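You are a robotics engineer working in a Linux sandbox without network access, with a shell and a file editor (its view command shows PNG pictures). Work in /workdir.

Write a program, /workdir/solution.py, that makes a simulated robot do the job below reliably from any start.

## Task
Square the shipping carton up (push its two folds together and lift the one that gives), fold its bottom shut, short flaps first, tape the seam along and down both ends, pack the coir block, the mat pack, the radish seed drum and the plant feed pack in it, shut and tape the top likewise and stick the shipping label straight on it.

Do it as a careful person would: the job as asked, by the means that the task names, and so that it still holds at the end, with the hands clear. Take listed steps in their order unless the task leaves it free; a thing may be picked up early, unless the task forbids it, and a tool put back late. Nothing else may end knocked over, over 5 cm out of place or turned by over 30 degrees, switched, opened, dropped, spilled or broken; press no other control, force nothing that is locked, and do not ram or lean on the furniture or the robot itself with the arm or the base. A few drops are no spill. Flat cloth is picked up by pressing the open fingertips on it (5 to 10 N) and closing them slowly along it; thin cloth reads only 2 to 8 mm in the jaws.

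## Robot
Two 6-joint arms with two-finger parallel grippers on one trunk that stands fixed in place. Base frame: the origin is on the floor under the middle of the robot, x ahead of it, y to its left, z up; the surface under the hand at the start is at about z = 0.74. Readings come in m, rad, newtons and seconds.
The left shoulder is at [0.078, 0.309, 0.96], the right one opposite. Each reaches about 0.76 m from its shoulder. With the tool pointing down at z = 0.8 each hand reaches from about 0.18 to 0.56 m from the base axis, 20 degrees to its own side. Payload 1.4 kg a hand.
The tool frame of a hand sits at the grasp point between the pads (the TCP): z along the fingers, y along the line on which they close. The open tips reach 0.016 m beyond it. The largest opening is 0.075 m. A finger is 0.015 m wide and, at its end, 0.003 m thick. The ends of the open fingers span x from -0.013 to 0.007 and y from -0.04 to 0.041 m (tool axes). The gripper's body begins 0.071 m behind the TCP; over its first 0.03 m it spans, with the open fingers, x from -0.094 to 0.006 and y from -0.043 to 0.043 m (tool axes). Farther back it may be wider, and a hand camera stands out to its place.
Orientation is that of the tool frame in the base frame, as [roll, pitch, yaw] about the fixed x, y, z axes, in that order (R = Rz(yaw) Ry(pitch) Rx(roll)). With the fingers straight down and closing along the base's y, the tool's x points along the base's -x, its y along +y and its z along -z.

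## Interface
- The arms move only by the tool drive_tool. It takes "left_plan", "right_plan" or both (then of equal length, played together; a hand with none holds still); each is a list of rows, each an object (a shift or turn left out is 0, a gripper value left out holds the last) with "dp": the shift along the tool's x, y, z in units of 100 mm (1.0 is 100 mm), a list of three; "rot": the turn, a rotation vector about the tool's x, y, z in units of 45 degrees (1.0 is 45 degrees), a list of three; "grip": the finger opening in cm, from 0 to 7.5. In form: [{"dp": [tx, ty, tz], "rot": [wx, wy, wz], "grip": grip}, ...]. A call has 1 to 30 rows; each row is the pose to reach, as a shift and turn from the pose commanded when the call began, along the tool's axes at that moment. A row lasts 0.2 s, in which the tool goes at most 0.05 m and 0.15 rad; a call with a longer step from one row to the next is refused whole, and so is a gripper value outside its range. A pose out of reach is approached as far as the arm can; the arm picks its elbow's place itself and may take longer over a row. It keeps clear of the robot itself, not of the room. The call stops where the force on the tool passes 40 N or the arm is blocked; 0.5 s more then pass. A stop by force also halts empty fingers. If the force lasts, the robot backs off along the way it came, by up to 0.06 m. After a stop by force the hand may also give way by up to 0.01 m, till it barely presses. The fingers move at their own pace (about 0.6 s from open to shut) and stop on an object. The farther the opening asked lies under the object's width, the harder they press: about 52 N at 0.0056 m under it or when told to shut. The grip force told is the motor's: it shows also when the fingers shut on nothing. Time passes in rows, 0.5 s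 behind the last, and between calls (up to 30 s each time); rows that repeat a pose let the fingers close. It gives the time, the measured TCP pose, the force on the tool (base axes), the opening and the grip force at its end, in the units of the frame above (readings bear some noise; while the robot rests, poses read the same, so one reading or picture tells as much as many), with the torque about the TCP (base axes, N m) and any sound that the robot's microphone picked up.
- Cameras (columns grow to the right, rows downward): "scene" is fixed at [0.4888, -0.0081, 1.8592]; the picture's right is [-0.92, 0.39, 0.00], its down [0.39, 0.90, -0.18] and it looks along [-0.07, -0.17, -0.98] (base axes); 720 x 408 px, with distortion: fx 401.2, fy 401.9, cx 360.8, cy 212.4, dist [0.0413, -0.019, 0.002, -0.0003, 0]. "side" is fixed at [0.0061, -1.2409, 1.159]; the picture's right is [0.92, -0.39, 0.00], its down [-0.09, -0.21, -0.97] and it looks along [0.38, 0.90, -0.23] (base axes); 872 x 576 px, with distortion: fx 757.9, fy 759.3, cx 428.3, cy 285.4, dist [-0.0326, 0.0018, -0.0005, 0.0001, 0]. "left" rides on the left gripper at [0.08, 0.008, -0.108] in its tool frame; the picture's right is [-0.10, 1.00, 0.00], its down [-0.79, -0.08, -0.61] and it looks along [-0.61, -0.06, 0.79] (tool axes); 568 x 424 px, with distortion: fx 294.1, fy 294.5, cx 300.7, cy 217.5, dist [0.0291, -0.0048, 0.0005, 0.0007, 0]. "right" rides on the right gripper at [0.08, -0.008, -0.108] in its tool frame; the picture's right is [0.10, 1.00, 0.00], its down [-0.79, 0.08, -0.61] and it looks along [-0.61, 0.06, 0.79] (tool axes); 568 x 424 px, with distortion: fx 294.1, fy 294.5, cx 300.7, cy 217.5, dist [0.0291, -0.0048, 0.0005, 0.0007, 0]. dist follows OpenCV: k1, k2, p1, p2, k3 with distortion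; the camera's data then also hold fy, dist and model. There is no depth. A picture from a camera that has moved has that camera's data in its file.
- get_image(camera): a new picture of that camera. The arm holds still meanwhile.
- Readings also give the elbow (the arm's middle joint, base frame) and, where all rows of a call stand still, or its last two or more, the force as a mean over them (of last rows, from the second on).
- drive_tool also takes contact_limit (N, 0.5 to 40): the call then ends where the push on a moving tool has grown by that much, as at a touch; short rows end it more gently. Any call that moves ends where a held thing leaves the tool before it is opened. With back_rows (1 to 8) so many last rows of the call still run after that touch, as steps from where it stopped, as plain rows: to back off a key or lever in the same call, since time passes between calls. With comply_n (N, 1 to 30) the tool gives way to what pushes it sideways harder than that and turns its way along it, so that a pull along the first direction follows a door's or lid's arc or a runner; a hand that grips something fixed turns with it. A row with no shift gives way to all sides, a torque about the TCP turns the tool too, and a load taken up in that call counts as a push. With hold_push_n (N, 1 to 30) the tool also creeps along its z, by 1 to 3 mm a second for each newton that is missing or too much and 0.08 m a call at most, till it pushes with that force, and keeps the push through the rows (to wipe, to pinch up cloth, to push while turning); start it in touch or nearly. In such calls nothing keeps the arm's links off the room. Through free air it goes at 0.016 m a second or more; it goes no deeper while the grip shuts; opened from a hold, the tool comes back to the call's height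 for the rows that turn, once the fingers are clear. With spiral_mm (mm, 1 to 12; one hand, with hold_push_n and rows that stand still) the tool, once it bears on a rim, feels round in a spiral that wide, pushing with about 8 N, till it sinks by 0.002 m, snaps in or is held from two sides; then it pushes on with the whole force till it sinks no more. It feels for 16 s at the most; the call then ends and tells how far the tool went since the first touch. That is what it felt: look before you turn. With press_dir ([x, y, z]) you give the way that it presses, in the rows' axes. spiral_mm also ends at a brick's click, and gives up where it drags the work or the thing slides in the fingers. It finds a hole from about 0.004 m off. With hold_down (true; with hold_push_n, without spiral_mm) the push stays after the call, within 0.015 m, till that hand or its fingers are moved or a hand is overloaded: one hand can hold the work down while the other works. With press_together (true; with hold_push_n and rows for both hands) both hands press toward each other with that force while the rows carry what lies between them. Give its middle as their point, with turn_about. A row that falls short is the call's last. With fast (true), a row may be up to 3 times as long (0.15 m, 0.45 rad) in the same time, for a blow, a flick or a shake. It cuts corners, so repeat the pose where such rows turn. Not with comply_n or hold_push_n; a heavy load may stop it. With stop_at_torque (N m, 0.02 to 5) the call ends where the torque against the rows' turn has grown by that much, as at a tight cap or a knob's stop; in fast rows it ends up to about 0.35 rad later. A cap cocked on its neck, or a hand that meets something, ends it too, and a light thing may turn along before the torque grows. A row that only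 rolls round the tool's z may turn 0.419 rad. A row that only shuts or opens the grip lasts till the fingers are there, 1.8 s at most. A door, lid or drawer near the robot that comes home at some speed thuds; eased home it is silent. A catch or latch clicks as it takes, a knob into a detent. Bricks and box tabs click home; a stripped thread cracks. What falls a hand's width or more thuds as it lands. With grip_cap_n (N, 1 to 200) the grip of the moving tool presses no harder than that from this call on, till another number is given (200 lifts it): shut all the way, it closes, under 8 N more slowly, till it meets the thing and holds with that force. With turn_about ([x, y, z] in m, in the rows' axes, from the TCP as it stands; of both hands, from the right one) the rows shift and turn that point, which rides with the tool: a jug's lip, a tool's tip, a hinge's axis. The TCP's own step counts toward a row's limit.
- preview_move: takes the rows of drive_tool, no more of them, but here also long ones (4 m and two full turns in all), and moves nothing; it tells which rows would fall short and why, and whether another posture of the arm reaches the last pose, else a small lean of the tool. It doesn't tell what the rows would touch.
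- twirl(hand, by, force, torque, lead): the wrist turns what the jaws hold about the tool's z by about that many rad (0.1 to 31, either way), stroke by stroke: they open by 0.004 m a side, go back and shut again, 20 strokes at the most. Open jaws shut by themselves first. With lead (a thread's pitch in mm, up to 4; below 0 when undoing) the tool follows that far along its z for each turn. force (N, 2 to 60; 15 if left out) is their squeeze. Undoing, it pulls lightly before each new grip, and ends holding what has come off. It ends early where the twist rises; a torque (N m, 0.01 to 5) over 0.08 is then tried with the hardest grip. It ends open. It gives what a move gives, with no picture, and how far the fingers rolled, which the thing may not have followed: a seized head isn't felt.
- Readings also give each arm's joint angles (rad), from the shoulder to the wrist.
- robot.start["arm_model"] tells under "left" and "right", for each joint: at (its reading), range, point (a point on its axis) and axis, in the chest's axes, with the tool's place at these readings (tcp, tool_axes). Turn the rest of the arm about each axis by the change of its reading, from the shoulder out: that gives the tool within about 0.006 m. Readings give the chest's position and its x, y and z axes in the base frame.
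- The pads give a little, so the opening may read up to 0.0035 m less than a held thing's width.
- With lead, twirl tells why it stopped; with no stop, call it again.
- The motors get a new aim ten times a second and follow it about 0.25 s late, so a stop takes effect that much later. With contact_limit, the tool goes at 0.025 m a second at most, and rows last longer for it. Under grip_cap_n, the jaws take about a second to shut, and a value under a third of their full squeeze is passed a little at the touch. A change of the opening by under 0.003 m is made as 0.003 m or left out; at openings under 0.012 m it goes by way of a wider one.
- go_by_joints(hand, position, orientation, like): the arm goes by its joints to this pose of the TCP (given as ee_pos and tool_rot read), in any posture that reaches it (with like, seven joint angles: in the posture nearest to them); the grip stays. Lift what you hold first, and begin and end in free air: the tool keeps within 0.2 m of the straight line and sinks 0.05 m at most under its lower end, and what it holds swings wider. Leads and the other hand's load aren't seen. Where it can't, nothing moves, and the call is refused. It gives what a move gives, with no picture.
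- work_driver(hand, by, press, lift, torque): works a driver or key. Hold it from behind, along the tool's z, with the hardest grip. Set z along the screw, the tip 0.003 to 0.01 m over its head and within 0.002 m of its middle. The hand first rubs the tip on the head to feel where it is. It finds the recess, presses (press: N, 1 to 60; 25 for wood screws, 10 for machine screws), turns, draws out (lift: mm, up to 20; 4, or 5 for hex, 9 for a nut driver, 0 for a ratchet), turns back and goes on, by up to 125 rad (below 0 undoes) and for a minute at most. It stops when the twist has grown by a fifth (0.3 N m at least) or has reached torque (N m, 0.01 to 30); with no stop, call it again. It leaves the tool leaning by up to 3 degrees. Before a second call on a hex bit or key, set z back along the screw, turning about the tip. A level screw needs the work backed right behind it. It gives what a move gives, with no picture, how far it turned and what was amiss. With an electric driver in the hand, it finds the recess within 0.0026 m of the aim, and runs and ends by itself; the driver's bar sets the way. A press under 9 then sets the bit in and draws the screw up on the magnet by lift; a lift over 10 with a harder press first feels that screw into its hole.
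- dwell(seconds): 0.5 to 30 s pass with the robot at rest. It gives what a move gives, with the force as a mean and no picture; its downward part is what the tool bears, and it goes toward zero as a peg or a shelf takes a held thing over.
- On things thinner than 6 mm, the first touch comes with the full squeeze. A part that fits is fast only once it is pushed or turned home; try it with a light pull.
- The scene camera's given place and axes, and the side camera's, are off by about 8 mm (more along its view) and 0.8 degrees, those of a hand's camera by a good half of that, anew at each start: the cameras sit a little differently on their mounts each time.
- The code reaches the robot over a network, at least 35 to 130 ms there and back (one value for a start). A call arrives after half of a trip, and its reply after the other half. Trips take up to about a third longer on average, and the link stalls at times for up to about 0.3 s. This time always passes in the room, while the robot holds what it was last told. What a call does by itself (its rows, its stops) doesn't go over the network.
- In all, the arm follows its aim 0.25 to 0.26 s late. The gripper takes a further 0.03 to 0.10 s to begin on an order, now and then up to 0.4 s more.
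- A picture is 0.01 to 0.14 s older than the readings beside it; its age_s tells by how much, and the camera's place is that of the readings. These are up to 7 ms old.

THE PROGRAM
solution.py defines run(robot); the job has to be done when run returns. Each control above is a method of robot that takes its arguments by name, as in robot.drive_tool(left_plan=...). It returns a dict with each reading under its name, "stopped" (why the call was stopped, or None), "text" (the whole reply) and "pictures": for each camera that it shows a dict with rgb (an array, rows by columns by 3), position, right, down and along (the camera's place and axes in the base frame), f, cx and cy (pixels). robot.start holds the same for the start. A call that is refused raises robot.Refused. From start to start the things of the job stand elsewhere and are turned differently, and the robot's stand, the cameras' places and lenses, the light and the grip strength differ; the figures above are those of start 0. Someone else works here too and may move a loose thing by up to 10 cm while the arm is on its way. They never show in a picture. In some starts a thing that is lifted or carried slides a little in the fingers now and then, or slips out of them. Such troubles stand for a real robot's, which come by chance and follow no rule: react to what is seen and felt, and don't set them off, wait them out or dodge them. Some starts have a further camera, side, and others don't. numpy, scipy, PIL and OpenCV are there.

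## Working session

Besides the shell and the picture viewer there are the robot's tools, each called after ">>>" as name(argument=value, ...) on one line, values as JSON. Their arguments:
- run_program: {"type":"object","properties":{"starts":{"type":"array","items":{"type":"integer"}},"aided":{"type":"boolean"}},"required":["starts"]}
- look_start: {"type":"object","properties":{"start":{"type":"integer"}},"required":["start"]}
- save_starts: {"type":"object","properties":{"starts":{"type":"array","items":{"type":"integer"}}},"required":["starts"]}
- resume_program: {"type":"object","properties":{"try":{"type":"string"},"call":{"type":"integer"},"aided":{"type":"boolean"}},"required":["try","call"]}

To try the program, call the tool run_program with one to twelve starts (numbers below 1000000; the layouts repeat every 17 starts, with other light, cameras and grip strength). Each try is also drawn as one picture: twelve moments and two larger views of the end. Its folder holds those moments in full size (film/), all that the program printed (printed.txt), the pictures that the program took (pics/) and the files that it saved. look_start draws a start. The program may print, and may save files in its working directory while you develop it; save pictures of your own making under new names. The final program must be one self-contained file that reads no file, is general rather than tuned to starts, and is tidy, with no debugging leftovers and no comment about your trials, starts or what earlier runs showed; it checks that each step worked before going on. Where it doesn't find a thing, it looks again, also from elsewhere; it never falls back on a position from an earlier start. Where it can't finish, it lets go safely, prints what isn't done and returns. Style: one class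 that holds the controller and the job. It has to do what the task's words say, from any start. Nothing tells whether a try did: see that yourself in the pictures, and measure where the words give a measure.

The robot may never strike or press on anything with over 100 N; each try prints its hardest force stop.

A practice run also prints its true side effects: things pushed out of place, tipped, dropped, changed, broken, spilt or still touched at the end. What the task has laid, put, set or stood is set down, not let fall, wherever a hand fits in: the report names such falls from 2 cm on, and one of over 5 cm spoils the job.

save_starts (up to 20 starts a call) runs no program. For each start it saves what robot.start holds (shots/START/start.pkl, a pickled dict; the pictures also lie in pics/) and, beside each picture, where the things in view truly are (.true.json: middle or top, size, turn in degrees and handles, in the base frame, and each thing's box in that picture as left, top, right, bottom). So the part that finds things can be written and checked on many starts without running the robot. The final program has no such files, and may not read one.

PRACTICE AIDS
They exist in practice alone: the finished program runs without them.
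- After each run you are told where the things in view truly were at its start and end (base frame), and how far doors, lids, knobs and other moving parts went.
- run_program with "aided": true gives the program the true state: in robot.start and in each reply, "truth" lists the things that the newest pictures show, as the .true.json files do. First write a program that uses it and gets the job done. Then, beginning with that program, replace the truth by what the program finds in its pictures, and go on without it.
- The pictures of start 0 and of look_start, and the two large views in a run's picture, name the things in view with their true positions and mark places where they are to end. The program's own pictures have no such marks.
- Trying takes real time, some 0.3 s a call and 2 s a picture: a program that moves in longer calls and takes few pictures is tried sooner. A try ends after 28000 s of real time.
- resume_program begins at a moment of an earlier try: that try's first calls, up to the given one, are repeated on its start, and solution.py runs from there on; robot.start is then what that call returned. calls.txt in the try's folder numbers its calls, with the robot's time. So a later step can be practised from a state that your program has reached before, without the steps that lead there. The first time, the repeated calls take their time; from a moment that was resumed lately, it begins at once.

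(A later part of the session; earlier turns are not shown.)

>>> run_program(starts=[5,17,19,24,25,26,28], aided=true)

```text
start 5: the program ran to its end; ended at 7 s after 5 calls; force stops 0; side effects: none; picture: runs/016_start5/film.png
truly, at the start (base frame, m): shipping carton middle [0.406, 0.003, 0.746], turned -92.0 degrees; coir block middle [0.597, 0.152, 0.76], turned 82.0 degrees; shipping carton inside top [0.361, 0.005, 0.822], turned -92.0 degrees; mat pack middle [0.628, 0.032, 0.758], turned -19.0 degrees; radish seed drum middle [0.606, -0.323, 0.766], turned 131.0 degrees; plant feed pack middle [0.614, -0.239, 0.765], turned -28.0 degrees; shipping label middle [0.417, 0.313, 0.819], turned -92.0 degrees; green tape gun middle [0.447, -0.461, 0.773], turned 2.0 degrees; shipping carton left bottom flap middle [0.322, 0.037, 0.752], turned to 0.0 degrees (shut 90.0, open 0.0); shipping carton front bottom flap middle [0.317, 0.007, 0.746], turned to 0.0 degrees (shut 90.0, open 0.0); shipping carton left wall middle [0.407, 0.033, 0.752], turned to 2.0 degrees (shut 90.0, open 0.0); label feeder middle [0.443, 0.312, 0.781], turned -92.0 degrees; shipping carton left top flap middle [0.492, 0.03, 0.752], turned to 0.0 degrees (shut 90.0, open 0.0); shipping carton back bottom flap middle [0.311, -0.143, 0.755], turned to 0.0 degrees (shut 90.0, open 0.0); shipping carton front top flap middle [0.494, 0.0, 0.746], turned to 0.0 degrees (shut 90.0, open 0.0); shipping carton back wall middle [0.4, -0.147, 0.755], turned to 178.0 degrees (shut 90.0, open 0.0)
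truly, at the end (base frame, m): shipping carton middle [0.406, 0.003, 0.746], turned -92.0 degrees; coir block middle [0.597, 0.152, 0.76], turned 82.0 degrees; shipping carton inside top [0.361, 0.005, 0.822], turned -92.0 degrees; mat pack middle [0.628, 0.032, 0.758], turned -19.0 degrees; radish seed drum middle [0.606, -0.323, 0.766], turned 131.0 degrees; plant feed pack middle [0.614, -0.239, 0.765], turned -28.0 degrees; shipping label middle [0.417, 0.313, 0.819], turned -92.0 degrees; label feeder middle [0.443, 0.312, 0.781], turned -92.0 degrees
truly, parts that move: shipping carton left bottom flap turns from 90 (shut) to 0 (open) degrees: 0 at the start, 0 to 0 on the way, 0 at the end; shipping carton front bottom flap turns from 90 (shut) to 0 (open) degrees: 0 at the start, 0 to 0 on the way, 0 at the end; shipping carton left wall turns from 90 (shut) to 0 (open) degrees: 2 at the start, 2 to 2 on the way, 2 at the end; shipping carton left top flap turns from 90 (shut) to 0 (open) degrees: 0 at the start, 0 to 0 on the way, 0 at the end; shipping carton back bottom flap turns from 90 (shut) to 0 (open) degrees: 0 at the start, 0 to 0 on the way, 0 at the end; shipping carton front top flap turns from 90 (shut) to 0 (open) degrees: 0 at the start, 0 to 0 on the way, 0 at the end; shipping carton back wall turns from 90 (shut) to 0 (open) degrees: 178 at the start, 178 to 178 on the way, 178 at the end; shipping carton right bottom flap turns from 90 (shut) to 0 (open) degrees: -0 at the start, -0 to -0 on the way, -0 at the end

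start 17: the program ran to its end; ended at 7 s after 5 calls; force stops 0; side effects: none; picture: runs/016_start17/film.png
truly, at the start (base frame, m): shipping carton middle [0.417, -0.068, 0.746], turned -89.0 degrees; coir block middle [0.435, 0.126, 0.76], turned -72.0 degrees; shipping carton inside top [0.373, -0.069, 0.822], turned -89.0 degrees; mat pack middle [0.63, 0.001, 0.758], turned -98.0 degrees; radish seed drum middle [0.63, -0.273, 0.766], turned -25.0 degrees; plant feed pack middle [0.45, -0.371, 0.765], turned -70.0 degrees; shipping label middle [0.535, 0.134, 0.819], turned -81.0 degrees; shipping carton right bottom flap middle [0.337, -0.25, 0.748], turned to -0.0 degrees (shut 90.0, open 0.0); green tape gun middle [0.514, -0.481, 0.773], turned 0.0 degrees; shipping carton back bottom flap middle [0.332, -0.22, 0.755], turned to 0.0 degrees (shut 90.0, open 0.0); shipping carton right wall middle [0.422, -0.248, 0.748], turned to 2.0 degrees (shut 90.0, open 0.0); shipping carton back wall middle [0.421, -0.218, 0.755], turned to 178.0 degrees (shut 90.0, open 0.0); label feeder middle [0.561, 0.138, 0.781], turned -81.0 degrees; shipping carton right top flap middle [0.507, -0.246, 0.748], turned to -0.0 degrees (shut 90.0, open 0.0)
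truly, at the end (base frame, m): shipping carton middle [0.417, -0.068, 0.746], turned -89.0 degrees; coir block middle [0.435, 0.126, 0.76], turned -72.0 degrees; shipping carton inside top [0.373, -0.069, 0.822], turned -89.0 degrees; mat pack middle [0.63, 0.001, 0.758], turned -98.0 degrees; radish seed drum middle [0.63, -0.273, 0.766], turned -25.0 degrees; plant feed pack middle [0.45, -0.371, 0.765], turned -70.0 degrees; shipping label middle [0.535, 0.134, 0.819], turned -81.0 degrees
truly, parts that move: shipping carton right bottom flap turns from 90 (shut) to 0 (open) degrees: -0 at the start, -0 to -0 on the way, -0 at the end; shipping carton back bottom flap turns from 90 (shut) to 0 (open) degrees: 0 at the start, 0 to 0 on the way, 0 at the end; shipping carton right wall turns from 90 (shut) to 0 (open) degrees: 2 at the start, 2 to 2 on the way, 2 at the end; shipping carton back wall turns from 90 (shut) to 0 (open) degrees: 178 at the start, 178 to 178 on the way, 178 at the end; shipping carton right top flap turns from 90 (shut) to 0 (open) degrees: -0 at the start, -0 to -0 on the way, -0 at the end

start 19: the program ran to its end; ended at 8 s after 5 calls; force stops 0; side effects: none; picture: runs/016_start19/film.png
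truly, at the start (base frame, m): shipping carton middle [0.337, -0.026, 0.746], turned -2.0 degrees; coir block middle [0.609, 0.208, 0.76], turned 57.0 degrees; shipping carton inside top [0.336, -0.07, 0.822], turned -2.0 degrees; mat pack middle [0.283, 0.182, 0.758], turned -163.0 degrees; radish seed drum middle [0.487, -0.256, 0.766], turned 141.0 degrees; plant feed pack middle [0.28, -0.238, 0.765], turned -122.0 degrees; shipping label middle [0.407, 0.359, 0.819], turned -80.0 degrees; shipping carton left bottom flap middle [0.304, -0.109, 0.752], turned to 0.0 degrees (shut 90.0, open 0.0); shipping carton front bottom flap middle [0.334, -0.114, 0.746], turned to 0.0 degrees (shut 90.0, open 0.0); shipping carton left top flap middle [0.31, 0.06, 0.752], turned to 0.0 degrees (shut 90.0, open 0.0); shipping carton left wall middle [0.307, -0.025, 0.752], turned to 2.0 degrees (shut 90.0, open 0.0); shipping carton front top flap middle [0.34, 0.063, 0.746], turned to 0.0 degrees (shut 90.0, open 0.0); shipping carton back bottom flap middle [0.484, -0.12, 0.755], turned to 0.0 degrees (shut 90.0, open 0.0); shipping carton back wall middle [0.487, -0.031, 0.755], turned to 178.0 degrees (shut 90.0, open 0.0); shipping carton back top flap middle [0.49, 0.058, 0.755], turned to 0.0 degrees (shut 90.0, open 0.0); shipping carton right bottom flap middle [0.514, -0.117, 0.748], turned to -0.0 degrees (shut 90.0, open 0.0)
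truly, at the end (base frame, m): shipping carton middle [0.337, -0.026, 0.746], turned -2.0 degrees; coir block middle [0.609, 0.208, 0.76], turned 57.0 degrees; shipping carton inside top [0.336, -0.07, 0.822], turned -2.0 degrees; mat pack middle [0.283, 0.182, 0.758], turned -163.0 degrees; radish seed drum middle [0.487, -0.256, 0.766], turned 141.0 degrees; plant feed pack middle [0.28, -0.238, 0.765], turned -122.0 degrees; shipping label middle [0.407, 0.359, 0.819], turned -80.0 degrees; green tape gun middle [0.438, -0.47, 0.773], turned -4.0 degrees; label feeder middle [0.432, 0.364, 0.781], turned -80.0 degrees
truly, parts that move: shipping carton left bottom flap turns from 90 (shut) to 0 (open) degrees: 0 at the start, 0 to 0 on the way, 0 at the end; shipping carton front bottom flap turns from 90 (shut) to 0 (open) degrees: 0 at the start, 0 to 0 on the way, 0 at the end; shipping carton left top flap turns from 90 (shut) to 0 (open) degrees: 0 at the start, 0 to 0 on the way, 0 at the end; shipping carton left wall turns from 90 (shut) to 0 (open) degrees: 2 at the start, 2 to 2 on the way, 2 at the end; shipping carton front top flap turns from 90 (shut) to 0 (open) degrees: 0 at the start, 0 to 0 on the way, 0 at the end; shipping carton back bottom flap turns from 90 (shut) to 0 (open) degrees: 0 at the start, 0 to 0 on the way, 0 at the end; shipping carton back wall turns from 90 (shut) to 0 (open) degrees: 178 at the start, 178 to 178 on the way, 178 at the end; shipping carton back top flap turns from 90 (shut) to 0 (open) degrees: 0 at the start, 0 to 0 on the way, 0 at the end

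start 24: the program ran to its end; ended at 8 s after 5 calls; force stops 0; side effects: none; picture: runs/016_start24/film.png
truly, at the start (base frame, m): shipping carton middle [0.336, 0.032, 0.737], turned -75.0 degrees; coir block middle [0.611, 0.342, 0.751], turned 72.0 degrees; shipping carton inside top [0.293, 0.021, 0.814], turned -75.0 degrees; mat pack middle [0.507, 0.211, 0.749], turned -90.0 degrees; radish seed drum middle [0.264, -0.3, 0.757], turned 65.0 degrees; plant feed pack middle [0.509, -0.249, 0.756], turned 119.0 degrees; shipping label middle [0.329, 0.335, 0.81], turned -88.0 degrees; shipping carton back wall middle [0.375, -0.112, 0.746], turned to 178.0 degrees (shut 90.0, open 0.0); shipping carton back bottom flap middle [0.289, -0.136, 0.746], turned to 0.0 degrees (shut 90.0, open 0.0); shipping carton right bottom flap middle [0.301, -0.164, 0.739], turned to -0.0 degrees (shut 90.0, open 0.0); shipping carton right wall middle [0.383, -0.142, 0.739], turned to 2.0 degrees (shut 90.0, open 0.0); shipping carton front bottom flap middle [0.251, 0.009, 0.737], turned to 0.0 degrees (shut 90.0, open 0.0); label feeder middle [0.355, 0.336, 0.773], turned -88.0 degrees; shipping carton back top flap middle [0.461, -0.089, 0.746], turned to 0.0 degrees (shut 90.0, open 0.0); shipping carton left bottom flap middle [0.246, 0.039, 0.743], turned to 0.0 degrees (shut 90.0, open 0.0); shipping carton left wall middle [0.328, 0.061, 0.743], turned to 2.0 degrees (shut 90.0, open 0.0)
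truly, at the end (base frame, m): shipping carton middle [0.336, 0.032, 0.737], turned -75.0 degrees; coir block middle [0.611, 0.342, 0.751], turned 72.0 degrees; shipping carton inside top [0.293, 0.021, 0.814], turned -75.0 degrees; mat pack middle [0.507, 0.211, 0.749], turned -90.0 degrees; radish seed drum middle [0.264, -0.3, 0.757], turned 65.0 degrees; plant feed pack middle [0.509, -0.249, 0.756], turned 119.0 degrees; shipping label middle [0.329, 0.335, 0.81], turned -88.0 degrees; label feeder middle [0.355, 0.336, 0.773], turned -88.0 degrees
truly, parts that move: shipping carton back wall turns from 90 (shut) to 0 (open) degrees: 178 at the start, 178 to 178 on the way, 178 at the end; shipping carton back bottom flap turns from 90 (shut) to 0 (open) degrees: 0 at the start, 0 to 0 on the way, 0 at the end; shipping carton right bottom flap turns from 90 (shut) to 0 (open) degrees: -0 at the start, -0 to -0 on the way, -0 at the end; shipping carton right wall turns from 90 (shut) to 0 (open) degrees: 2 at the start, 2 to 2 on the way, 2 at the end; shipping carton front bottom flap turns from 90 (shut) to 0 (open) degrees: 0 at the start, 0 to 0 on the way, 0 at the end; shipping carton back top flap turns from 90 (shut) to 0 (open) degrees: 0 at the start, 0 to 0 on the way, 0 at the end; shipping carton left bottom flap turns from 90 (shut) to 0 (open) degrees: 0 at the start, 0 to 0 on the way, 0 at the end; shipping carton left wall turns from 90 (shut) to 0 (open) degrees: 2 at the start, 2 to 2 on the way, 2 at the end

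start 25: the program ran to its end; ended at 8 s after 5 calls; force stops 0; side effects: none; picture: runs/016_start25/film.png
truly, at the start (base frame, m): coir block middle [0.431, 0.532, 0.762], turned -144.0 degrees; shipping carton inside top [0.253, 0.173, 0.825], turned -21.0 degrees; mat pack middle [0.404, 0.379, 0.76], turned -22.0 degrees; radish seed drum middle [0.364, -0.094, 0.768], turned -155.0 degrees; plant feed pack middle [0.538, 0.053, 0.767], turned -157.0 degrees; shipping label middle [0.134, 0.546, 0.822], turned -23.0 degrees; label feeder middle [0.145, 0.569, 0.784], turned -23.0 degrees; shipping carton back bottom flap middle [0.377, 0.078, 0.757], turned to 0.0 degrees (shut 90.0, open 0.0); shipping carton front bottom flap middle [0.237, 0.131, 0.748], turned to 0.0 degrees (shut 90.0, open 0.0); shipping carton left bottom flap middle [0.21, 0.146, 0.755], turned to 0.0 degrees (shut 90.0, open 0.0); shipping carton right bottom flap middle [0.407, 0.071, 0.751], turned to -0.0 degrees (shut 90.0, open 0.0); shipping carton back wall middle [0.409, 0.161, 0.757], turned to 178.0 degrees (shut 90.0, open 0.0); shipping carton left wall middle [0.241, 0.225, 0.755], turned to 2.0 degrees (shut 90.0, open 0.0); shipping carton right wall middle [0.437, 0.15, 0.751], turned to 2.0 degrees (shut 90.0, open 0.0); shipping carton back top flap middle [0.441, 0.244, 0.757], turned to 0.0 degrees (shut 90.0, open 0.0); shipping carton front top flap middle [0.301, 0.297, 0.748], turned to 0.0 degrees (shut 90.0, open 0.0)
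truly, at the end (base frame, m): coir block middle [0.431, 0.532, 0.762], turned -144.0 degrees; shipping carton inside top [0.253, 0.173, 0.825], turned -21.0 degrees; mat pack middle [0.404, 0.379, 0.76], turned -22.0 degrees; radish seed drum middle [0.364, -0.094, 0.768], turned -155.0 degrees; plant feed pack middle [0.538, 0.053, 0.767], turned -157.0 degrees; shipping label middle [0.134, 0.546, 0.822], turned -23.0 degrees; label feeder middle [0.145, 0.569, 0.784], turned -23.0 degrees; shipping carton left top flap middle [0.271, 0.304, 0.755], turned to 0.0 degrees (shut 90.0, open 0.0); shipping carton front top flap middle [0.301, 0.297, 0.748], turned to 0.0 degrees (shut 90.0, open 0.0); shipping carton left wall middle [0.241, 0.225, 0.755], turned to 2.0 degrees (shut 90.0, open 0.0)
truly, parts that move: shipping carton back bottom flap turns from 90 (shut) to 0 (open) degrees: 0 at the start, 0 to 0 on the way, 0 at the end; shipping carton front bottom flap turns from 90 (shut) to 0 (open) degrees: 0 at the start, 0 to 0 on the way, 0 at the end; shipping carton left bottom flap turns from 90 (shut) to 0 (open) degrees: 0 at the start, 0 to 0 on the way, 0 at the end; shipping carton right bottom flap turns from 90 (shut) to 0 (open) degrees: -0 at the start, -0 to -0 on the way, -0 at the end; shipping carton back wall turns from 90 (shut) to 0 (open) degrees: 178 at the start, 178 to 178 on the way, 178 at the end; shipping carton left wall turns from 90 (shut) to 0 (open) degrees: 2 at the start, 2 to 2 on the way, 2 at the end; shipping carton right wall turns from 90 (shut) to 0 (open) degrees: 2 at the start, 2 to 2 on the way, 2 at the end; shipping carton back top flap turns from 90 (shut) to 0 (open) degrees: 0 at the start, 0 to 0 on the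 way, 0 at the end

start 26: the program ran to its end; ended at 7 s after 5 calls; force stops 0; side effects: none; picture: runs/016_start26/film.png
truly, at the start (base frame, m): shipping carton middle [0.466, 0.202, 0.741], turned 38.0 degrees; coir block middle [0.592, 0.512, 0.756], turned 117.0 degrees; shipping carton inside top [0.493, 0.167, 0.818], turned 38.0 degrees; mat pack middle [0.354, 0.364, 0.754], turned 120.0 degrees; radish seed drum middle [0.515, -0.126, 0.762], turned -91.0 degrees; plant feed pack middle [0.504, -0.009, 0.761], turned 162.0 degrees; shipping label middle [0.386, 0.53, 0.815], turned -81.0 degrees; shipping carton left top flap middle [0.39, 0.251, 0.748], turned to 0.0 degrees (shut 90.0, open 0.0); shipping carton front top flap middle [0.412, 0.272, 0.741], turned to 0.0 degrees (shut 90.0, open 0.0); shipping carton left wall middle [0.442, 0.184, 0.748], turned to 2.0 degrees (shut 90.0, open 0.0); shipping carton back top flap middle [0.53, 0.364, 0.75], turned to 0.0 degrees (shut 90.0, open 0.0); label feeder middle [0.411, 0.534, 0.777], turned -81.0 degrees; shipping carton right top flap middle [0.557, 0.379, 0.744], turned to -0.0 degrees (shut 90.0, open 0.0); shipping carton left bottom flap middle [0.494, 0.116, 0.748], turned to 0.0 degrees (shut 90.0, open 0.0); shipping carton back wall middle [0.585, 0.293, 0.75], turned to 178.0 degrees (shut 90.0, open 0.0); shipping carton front bottom flap middle [0.52, 0.131, 0.741], turned to 0.0 degrees (shut 90.0, open 0.0)
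truly, at the end (base frame, m): shipping carton middle [0.466, 0.202, 0.741], turned 38.0 degrees; coir block middle [0.592, 0.512, 0.756], turned 117.0 degrees; shipping carton inside top [0.493, 0.167, 0.818], turned 38.0 degrees; mat pack middle [0.354, 0.364, 0.754], turned 120.0 degrees; radish seed drum middle [0.515, -0.126, 0.762], turned -91.0 degrees; plant feed pack middle [0.504, -0.009, 0.761], turned 162.0 degrees; shipping label middle [0.386, 0.53, 0.815], turned -81.0 degrees; label feeder middle [0.411, 0.534, 0.777], turned -81.0 degrees
truly, parts that move: shipping carton left top flap turns from 90 (shut) to 0 (open) degrees: 0 at the start, 0 to 0 on the way, 0 at the end; shipping carton front top flap turns from 90 (shut) to 0 (open) degrees: 0 at the start, 0 to 0 on the way, 0 at the end; shipping carton left wall turns from 90 (shut) to 0 (open) degrees: 2 at the start, 2 to 2 on the way, 2 at the end; shipping carton back top flap turns from 90 (shut) to 0 (open) degrees: 0 at the start, 0 to 0 on the way, 0 at the end; shipping carton right top flap turns from 90 (shut) to 0 (open) degrees: -0 at the start, -0 to -0 on the way, -0 at the end; shipping carton left bottom flap turns from 90 (shut) to 0 (open) degrees: 0 at the start, 0 to 0 on the way, 0 at the end; shipping carton back wall turns from 90 (shut) to 0 (open) degrees: 178 at the start, 178 to 178 on the way, 178 at the end; shipping carton front bottom flap turns from 90 (shut) to 0 (open) degrees: 0 at the start, 0 to 0 on the way, 0 at the end

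start 28: the program ran to its end; ended at 7 s after 5 calls; force stops 0; side effects: none; picture: runs/016_start28/film.png
truly, at the start (base frame, m): shipping carton middle [0.398, -0.073, 0.751], turned -132.0 degrees; coir block middle [0.34, 0.179, 0.766], turned -96.0 degrees; shipping carton inside top [0.365, -0.043, 0.828], turned -132.0 degrees; mat pack middle [0.524, 0.149, 0.764], turned -40.0 degrees; radish seed drum middle [0.464, -0.282, 0.772], turned 154.0 degrees; plant feed pack middle [0.544, -0.352, 0.771], turned 170.0 degrees; shipping label middle [0.566, 0.276, 0.825], turned -76.0 degrees; shipping carton back wall middle [0.297, -0.184, 0.76], turned to 178.0 degrees (shut 90.0, open 0.0); shipping carton back bottom flap middle [0.231, -0.125, 0.76], turned to 0.0 degrees (shut 90.0, open 0.0); shipping carton right bottom flap middle [0.214, -0.149, 0.754], turned to -0.0 degrees (shut 90.0, open 0.0); shipping carton back top flap middle [0.363, -0.244, 0.76], turned to 0.0 degrees (shut 90.0, open 0.0); shipping carton front bottom flap middle [0.332, -0.014, 0.751], turned to 0.0 degrees (shut 90.0, open 0.0); shipping carton left wall middle [0.418, -0.051, 0.758], turned to 2.0 degrees (shut 90.0, open 0.0); shipping carton left bottom flap middle [0.355, 0.006, 0.758], turned to 0.0 degrees (shut 90.0, open 0.0); shipping carton front top flap middle [0.463, -0.133, 0.751], turned to 0.0 degrees (shut 90.0, open 0.0); shipping carton left top flap middle [0.481, -0.108, 0.758], turned to 0.0 degrees (shut 90.0, open 0.0)
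truly, at the end (base frame, m): shipping carton middle [0.398, -0.073, 0.751], turned -132.0 degrees; coir block middle [0.34, 0.179, 0.766], turned -96.0 degrees; shipping carton inside top [0.365, -0.043, 0.828], turned -132.0 degrees; mat pack middle [0.524, 0.149, 0.764], turned -40.0 degrees; radish seed drum middle [0.464, -0.282, 0.772], turned 154.0 degrees; plant feed pack middle [0.544, -0.352, 0.771], turned 170.0 degrees; shipping label middle [0.566, 0.276, 0.825], turned -76.0 degrees; green tape gun middle [0.286, -0.514, 0.779], turned 14.0 degrees
truly, parts that move: shipping carton back wall turns from 90 (shut) to 0 (open) degrees: 178 at the start, 178 to 178 on the way, 178 at the end; shipping carton back bottom flap turns from 90 (shut) to 0 (open) degrees: 0 at the start, 0 to 0 on the way, 0 at the end; shipping carton right bottom flap turns from 90 (shut) to 0 (open) degrees: -0 at the start, -0 to -0 on the way, -0 at the end; shipping carton back top flap turns from 90 (shut) to 0 (open) degrees: 0 at the start, 0 to 0 on the way, 0 at the end; shipping carton front bottom flap turns from 90 (shut) to 0 (open) degrees: 0 at the start, 0 to 0 on the way, 0 at the end; shipping carton left wall turns from 90 (shut) to 0 (open) degrees: 2 at the start, 2 to 2 on the way, 2 at the end; shipping carton left bottom flap turns from 90 (shut) to 0 (open) degrees: 0 at the start, 0 to 0 on the way, 0 at the end; shipping carton front top flap turns from 90 (shut) to 0 (open) degrees: 0 at the start, 0 to 0 on the way, 0 at the end
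```

```bash
cd /workdir; tail -2 runs/016_start5/log.txt; cat > off.py <<'E'
"""offline helpers: from off import *"""
import glob,os,json,sys
os.chdir('/workdir')
exec(compile(''.join(open(f).read() for f in sorted(glob.glob('src/[0-8]*.py')))+open('dev.py').read(),'/workdir/lib.py','exec'))
os.system('cat src/[0-8]*.py dev.py > lib.py')
np.set_printoptions(precision=3,suppress=True,linewidth=200)
def log(*a): print(*[np.round(x,3).tolist() if isinstance(x,(np.ndarray,float)) else x for x in a])
def load(f):
    v,st=pickle.loads(zlib.decompress(open(f,'rb').read())); s=Packer.__new__(Packer); vars(s).update(st); return s,v
def views(d,cam=''): return sorted(glob.glob(f'runs/{d}/view*{cam}.pk'))
def shot(n):
    return Packer(Record(start=pickle.load(open(f'shots/{n}/start.pkl','rb'))))
def truth(n): return {t['name']:t for f in glob.glob(f'shots/{n}/pics/*.true.json') for t in json.load(open(f))['things']}
def mont(ims,cols,w,out='v/a.png'):
    ims=[cv2.resize(i,(w,int(i.shape[0]*w/i.shape[1])),interpolation=cv2.INTER_AREA if w<i.shape[1] else cv2.INTER_CUBIC) for i in ims]; h=max(i.shape[0] for i in ims)
    ims=[np.pad(i,((0,h-i.shape[0]),(0,0),(0,0))) for i in ims]; ims+=[ims[0]*0]*(-len(ims)%cols)
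    cv2.imwrite(out,np.vstack([np.hstack(ims[i:i+cols]) for i in range(0,len(ims),cols)])[...,::-1])
def masked(v):
    im=v.rgb.copy(); cv2.drawContours(im,cv2.findContours(v.open,cv2.RETR_LIST,cv2.CHAIN_APPROX_NONE)[0],-1,(0,255,255),1); return im
def dots(im,P,col=(255,0,0),r=1):
    for p in np.reshape(P,(-1,2)): cv2.circle(im,np.round(p*16).astype(int).tolist(),int(r*16),col,-1,cv2.LINE_AA,4)
    return im
def text(im,t): cv2.putText(im,str(t),(4,22),0,0.7,(255,255,0),2); return im
E
python3 -c "
from off import *
mont([text(masked(load(f)[1]),f[9:16]) for f in views('016*','3_scene')]+[masked(shot(n).first_views[k]) for n,k in ((2,2),(2,0))],3,600)"
```

```text
EXC ValueError('Cannot align zero length primary vectors') ['run:699', 'job:707', 'true_carton:688', 'scipy.spatial.transform._rotation.Rotation.align_vectors:3560']
real 8 cpu 0
```

View /workdir/v/a.png

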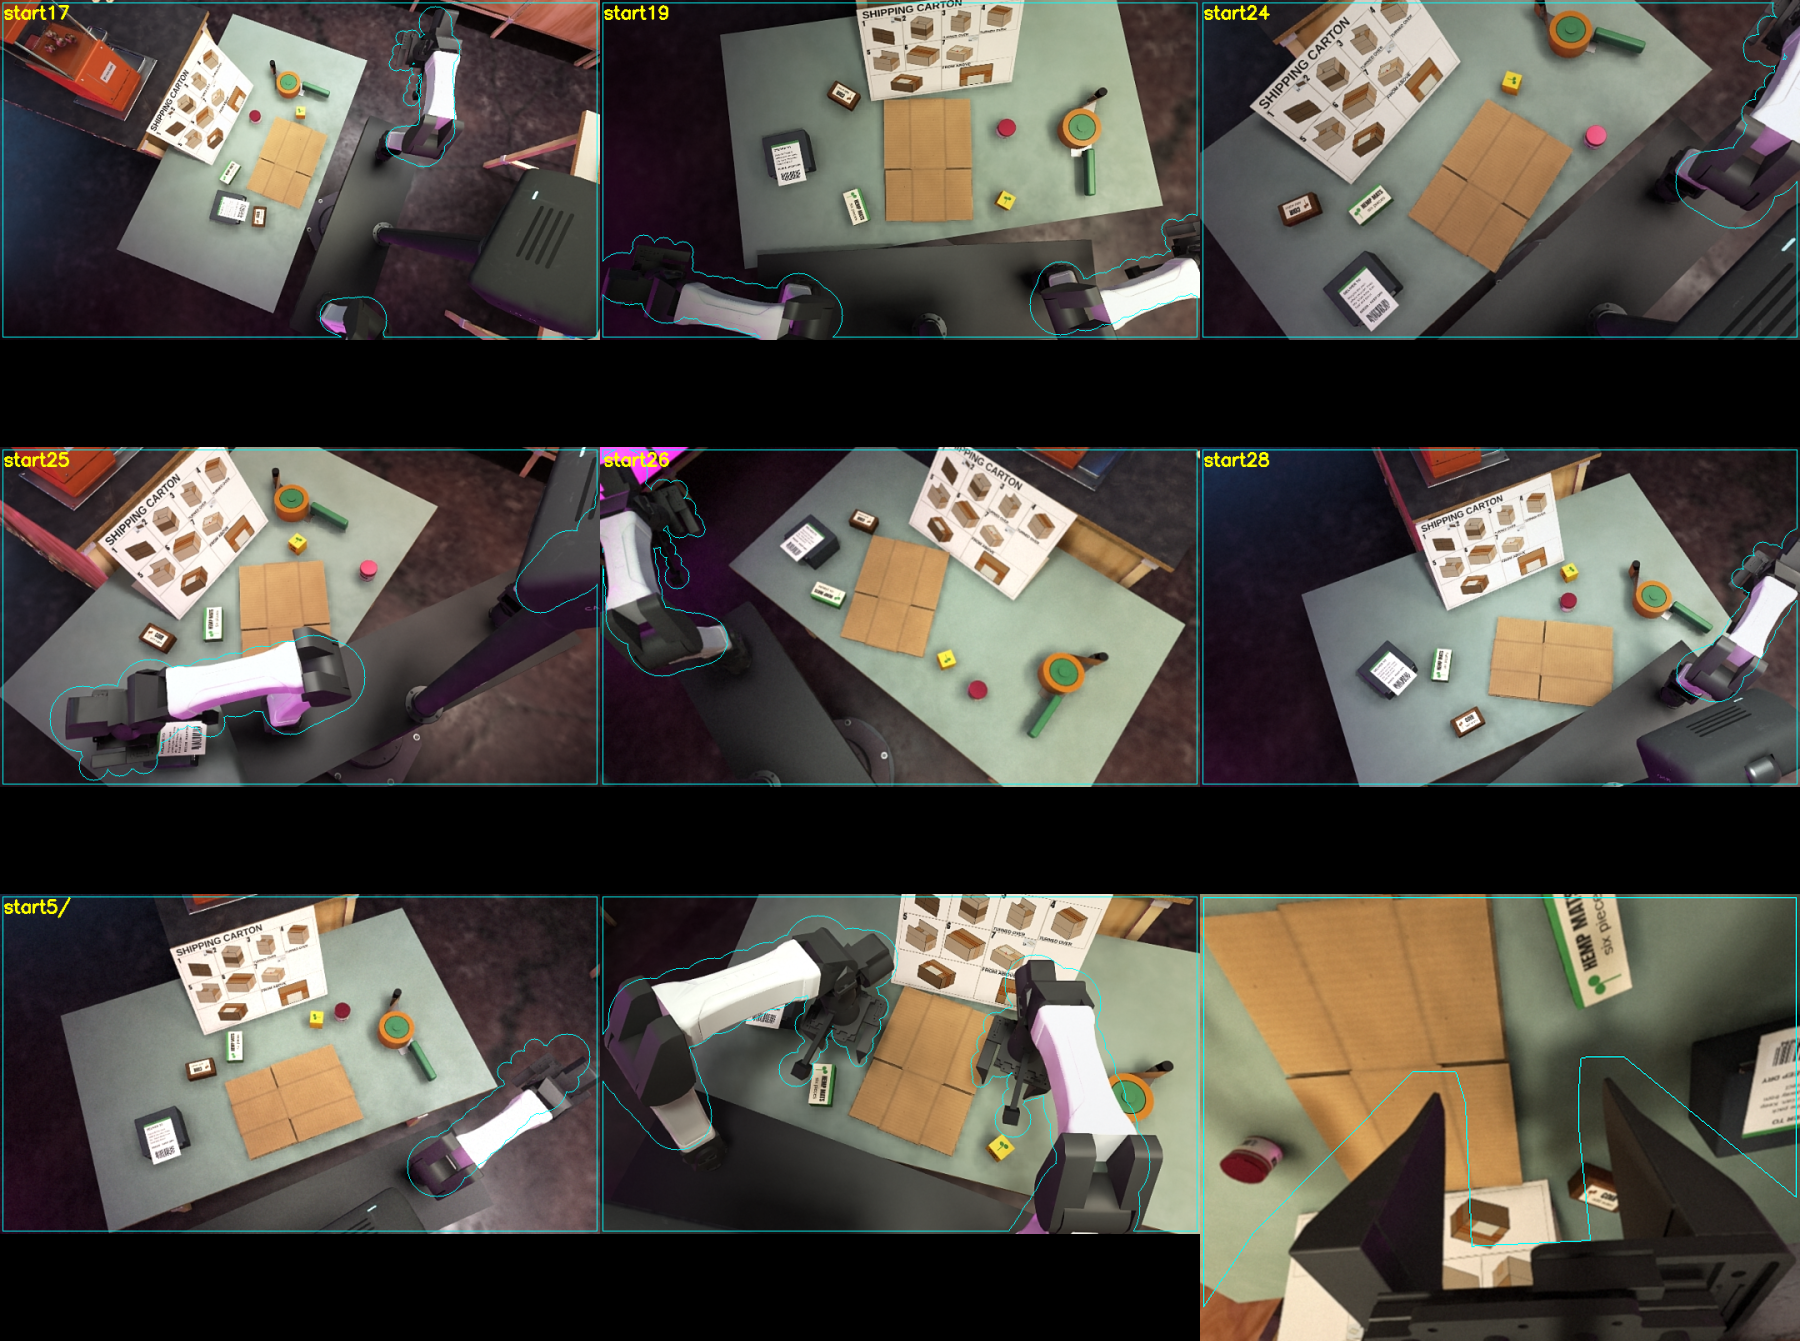

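```bash
cd /workdir; sed -i 's/(a, c), (-0.062, -0.085))/(a, c), (-0.062, -0.072))/' src/20_vision.py; cat > /tmp/a.py <<'E'
from off import *
import collections
acc=collections.defaultdict(list); ims=[]
F=lambda c:np.log(np.array(c,float)+8)@np.array([[0,1,0],[1,-1,0],[0,-1,1]]).T
for n in range(17):
    s=shot(n); v=s.first_views[2]; T=truth(n); z=T['coir block']['foot_top_z'][0] if 'coir block' in T else 0.742
    x,y=grid(np.linspace(0.3,0.7,30),np.linspace(-0.5,0.4,50)); px=project(v,np.c_[x,y,x*0+z]); c=sample(v.rgb,px)[sample(v.open,px)>0].astype(float)
    f=F(c); ok=(np.abs(f[:,1]+0.08)<0.2)&(np.abs(f[:,2])<0.25)&(f[:,0]>4.2); ref=np.median(f[ok],0); acc['table'].append(ref)
    def add(k,name,off):
        if name not in T: return
        t=T[name]; P=np.array(t['centre'])+np.array(off)@rot(Z,t['yaw']).T; px=project(v,P)
        if sample(v.open,px).all(): acc[k].append(np.median(F(sample(v.rgb,px)),0)-ref)
    ring=lambda r,z,x=0,y=0:[(x+r*cos(a),y+r*sin(a),z) for a in range(0,360,20)]
    add('card','shipping carton',ring(0.04,0.008,0.07)); add('red','radish seed drum',ring(0.008,0.022)); add('yellow','plant feed pack',ring(0.013,0.021))
    add('orange','green tape gun',ring(0.045,0.025,0.032,0.009)); add('green','green tape gun',ring(0.02,0.025,0.032,0.009)); add('dark','label feeder',[(a,0.04,0.037) for a in(-.02,0,.02)])
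    if n in(0,3,5,11,14):
      for name,hh in (('coir block',0.016),('mat pack',0.014),('plant feed pack',0.021),('radish seed drum',0.022),('shipping label',0)):
        if name in T:
            t=T[name]; a,b=np.meshgrid(np.linspace(-0.1,0.1,160),np.linspace(0.1,-0.1,160)); ims.append(sample(v.rgb,project(v,np.array(t['centre'])+np.stack([a,b,a*0+hh],-1)@rot(Z,t['yaw']).T)))
for k,a in acc.items(): print(k,len(a),np.min(a,0),np.median(a,0),np.max(a,0))
mont(ims,10,160)
E
PYTHONPATH=. python3 /tmp/a.py
```

```text
Traceback (most recent call last):
  File "/tmp/a.py", line 1, in <module>
    from off import *
  File "/workdir/off.py", line 4, in <module>
    exec(compile(''.join(open(f).read() for f in sorted(glob.glob('src/[0-8]*.py')))+open('dev.py').read(),'/workdir/lib.py','exec'))
    ~~~~^^^^^^^^^^^^^^^^^^^^^^^^^^^^^^^^^^^^^^^^^^^^^^^^^^^^^^^^^^^^^^^^^^^^^^^^^^^^^^^^^^^^^^^^^^^^^^^^^^^^^^^^^^^^^^^^^^^^^^^^^^^^^
  File "/workdir/lib.py", line 9, in <module>
    import cv2
ModuleNotFoundError: No module named 'cv2'
```

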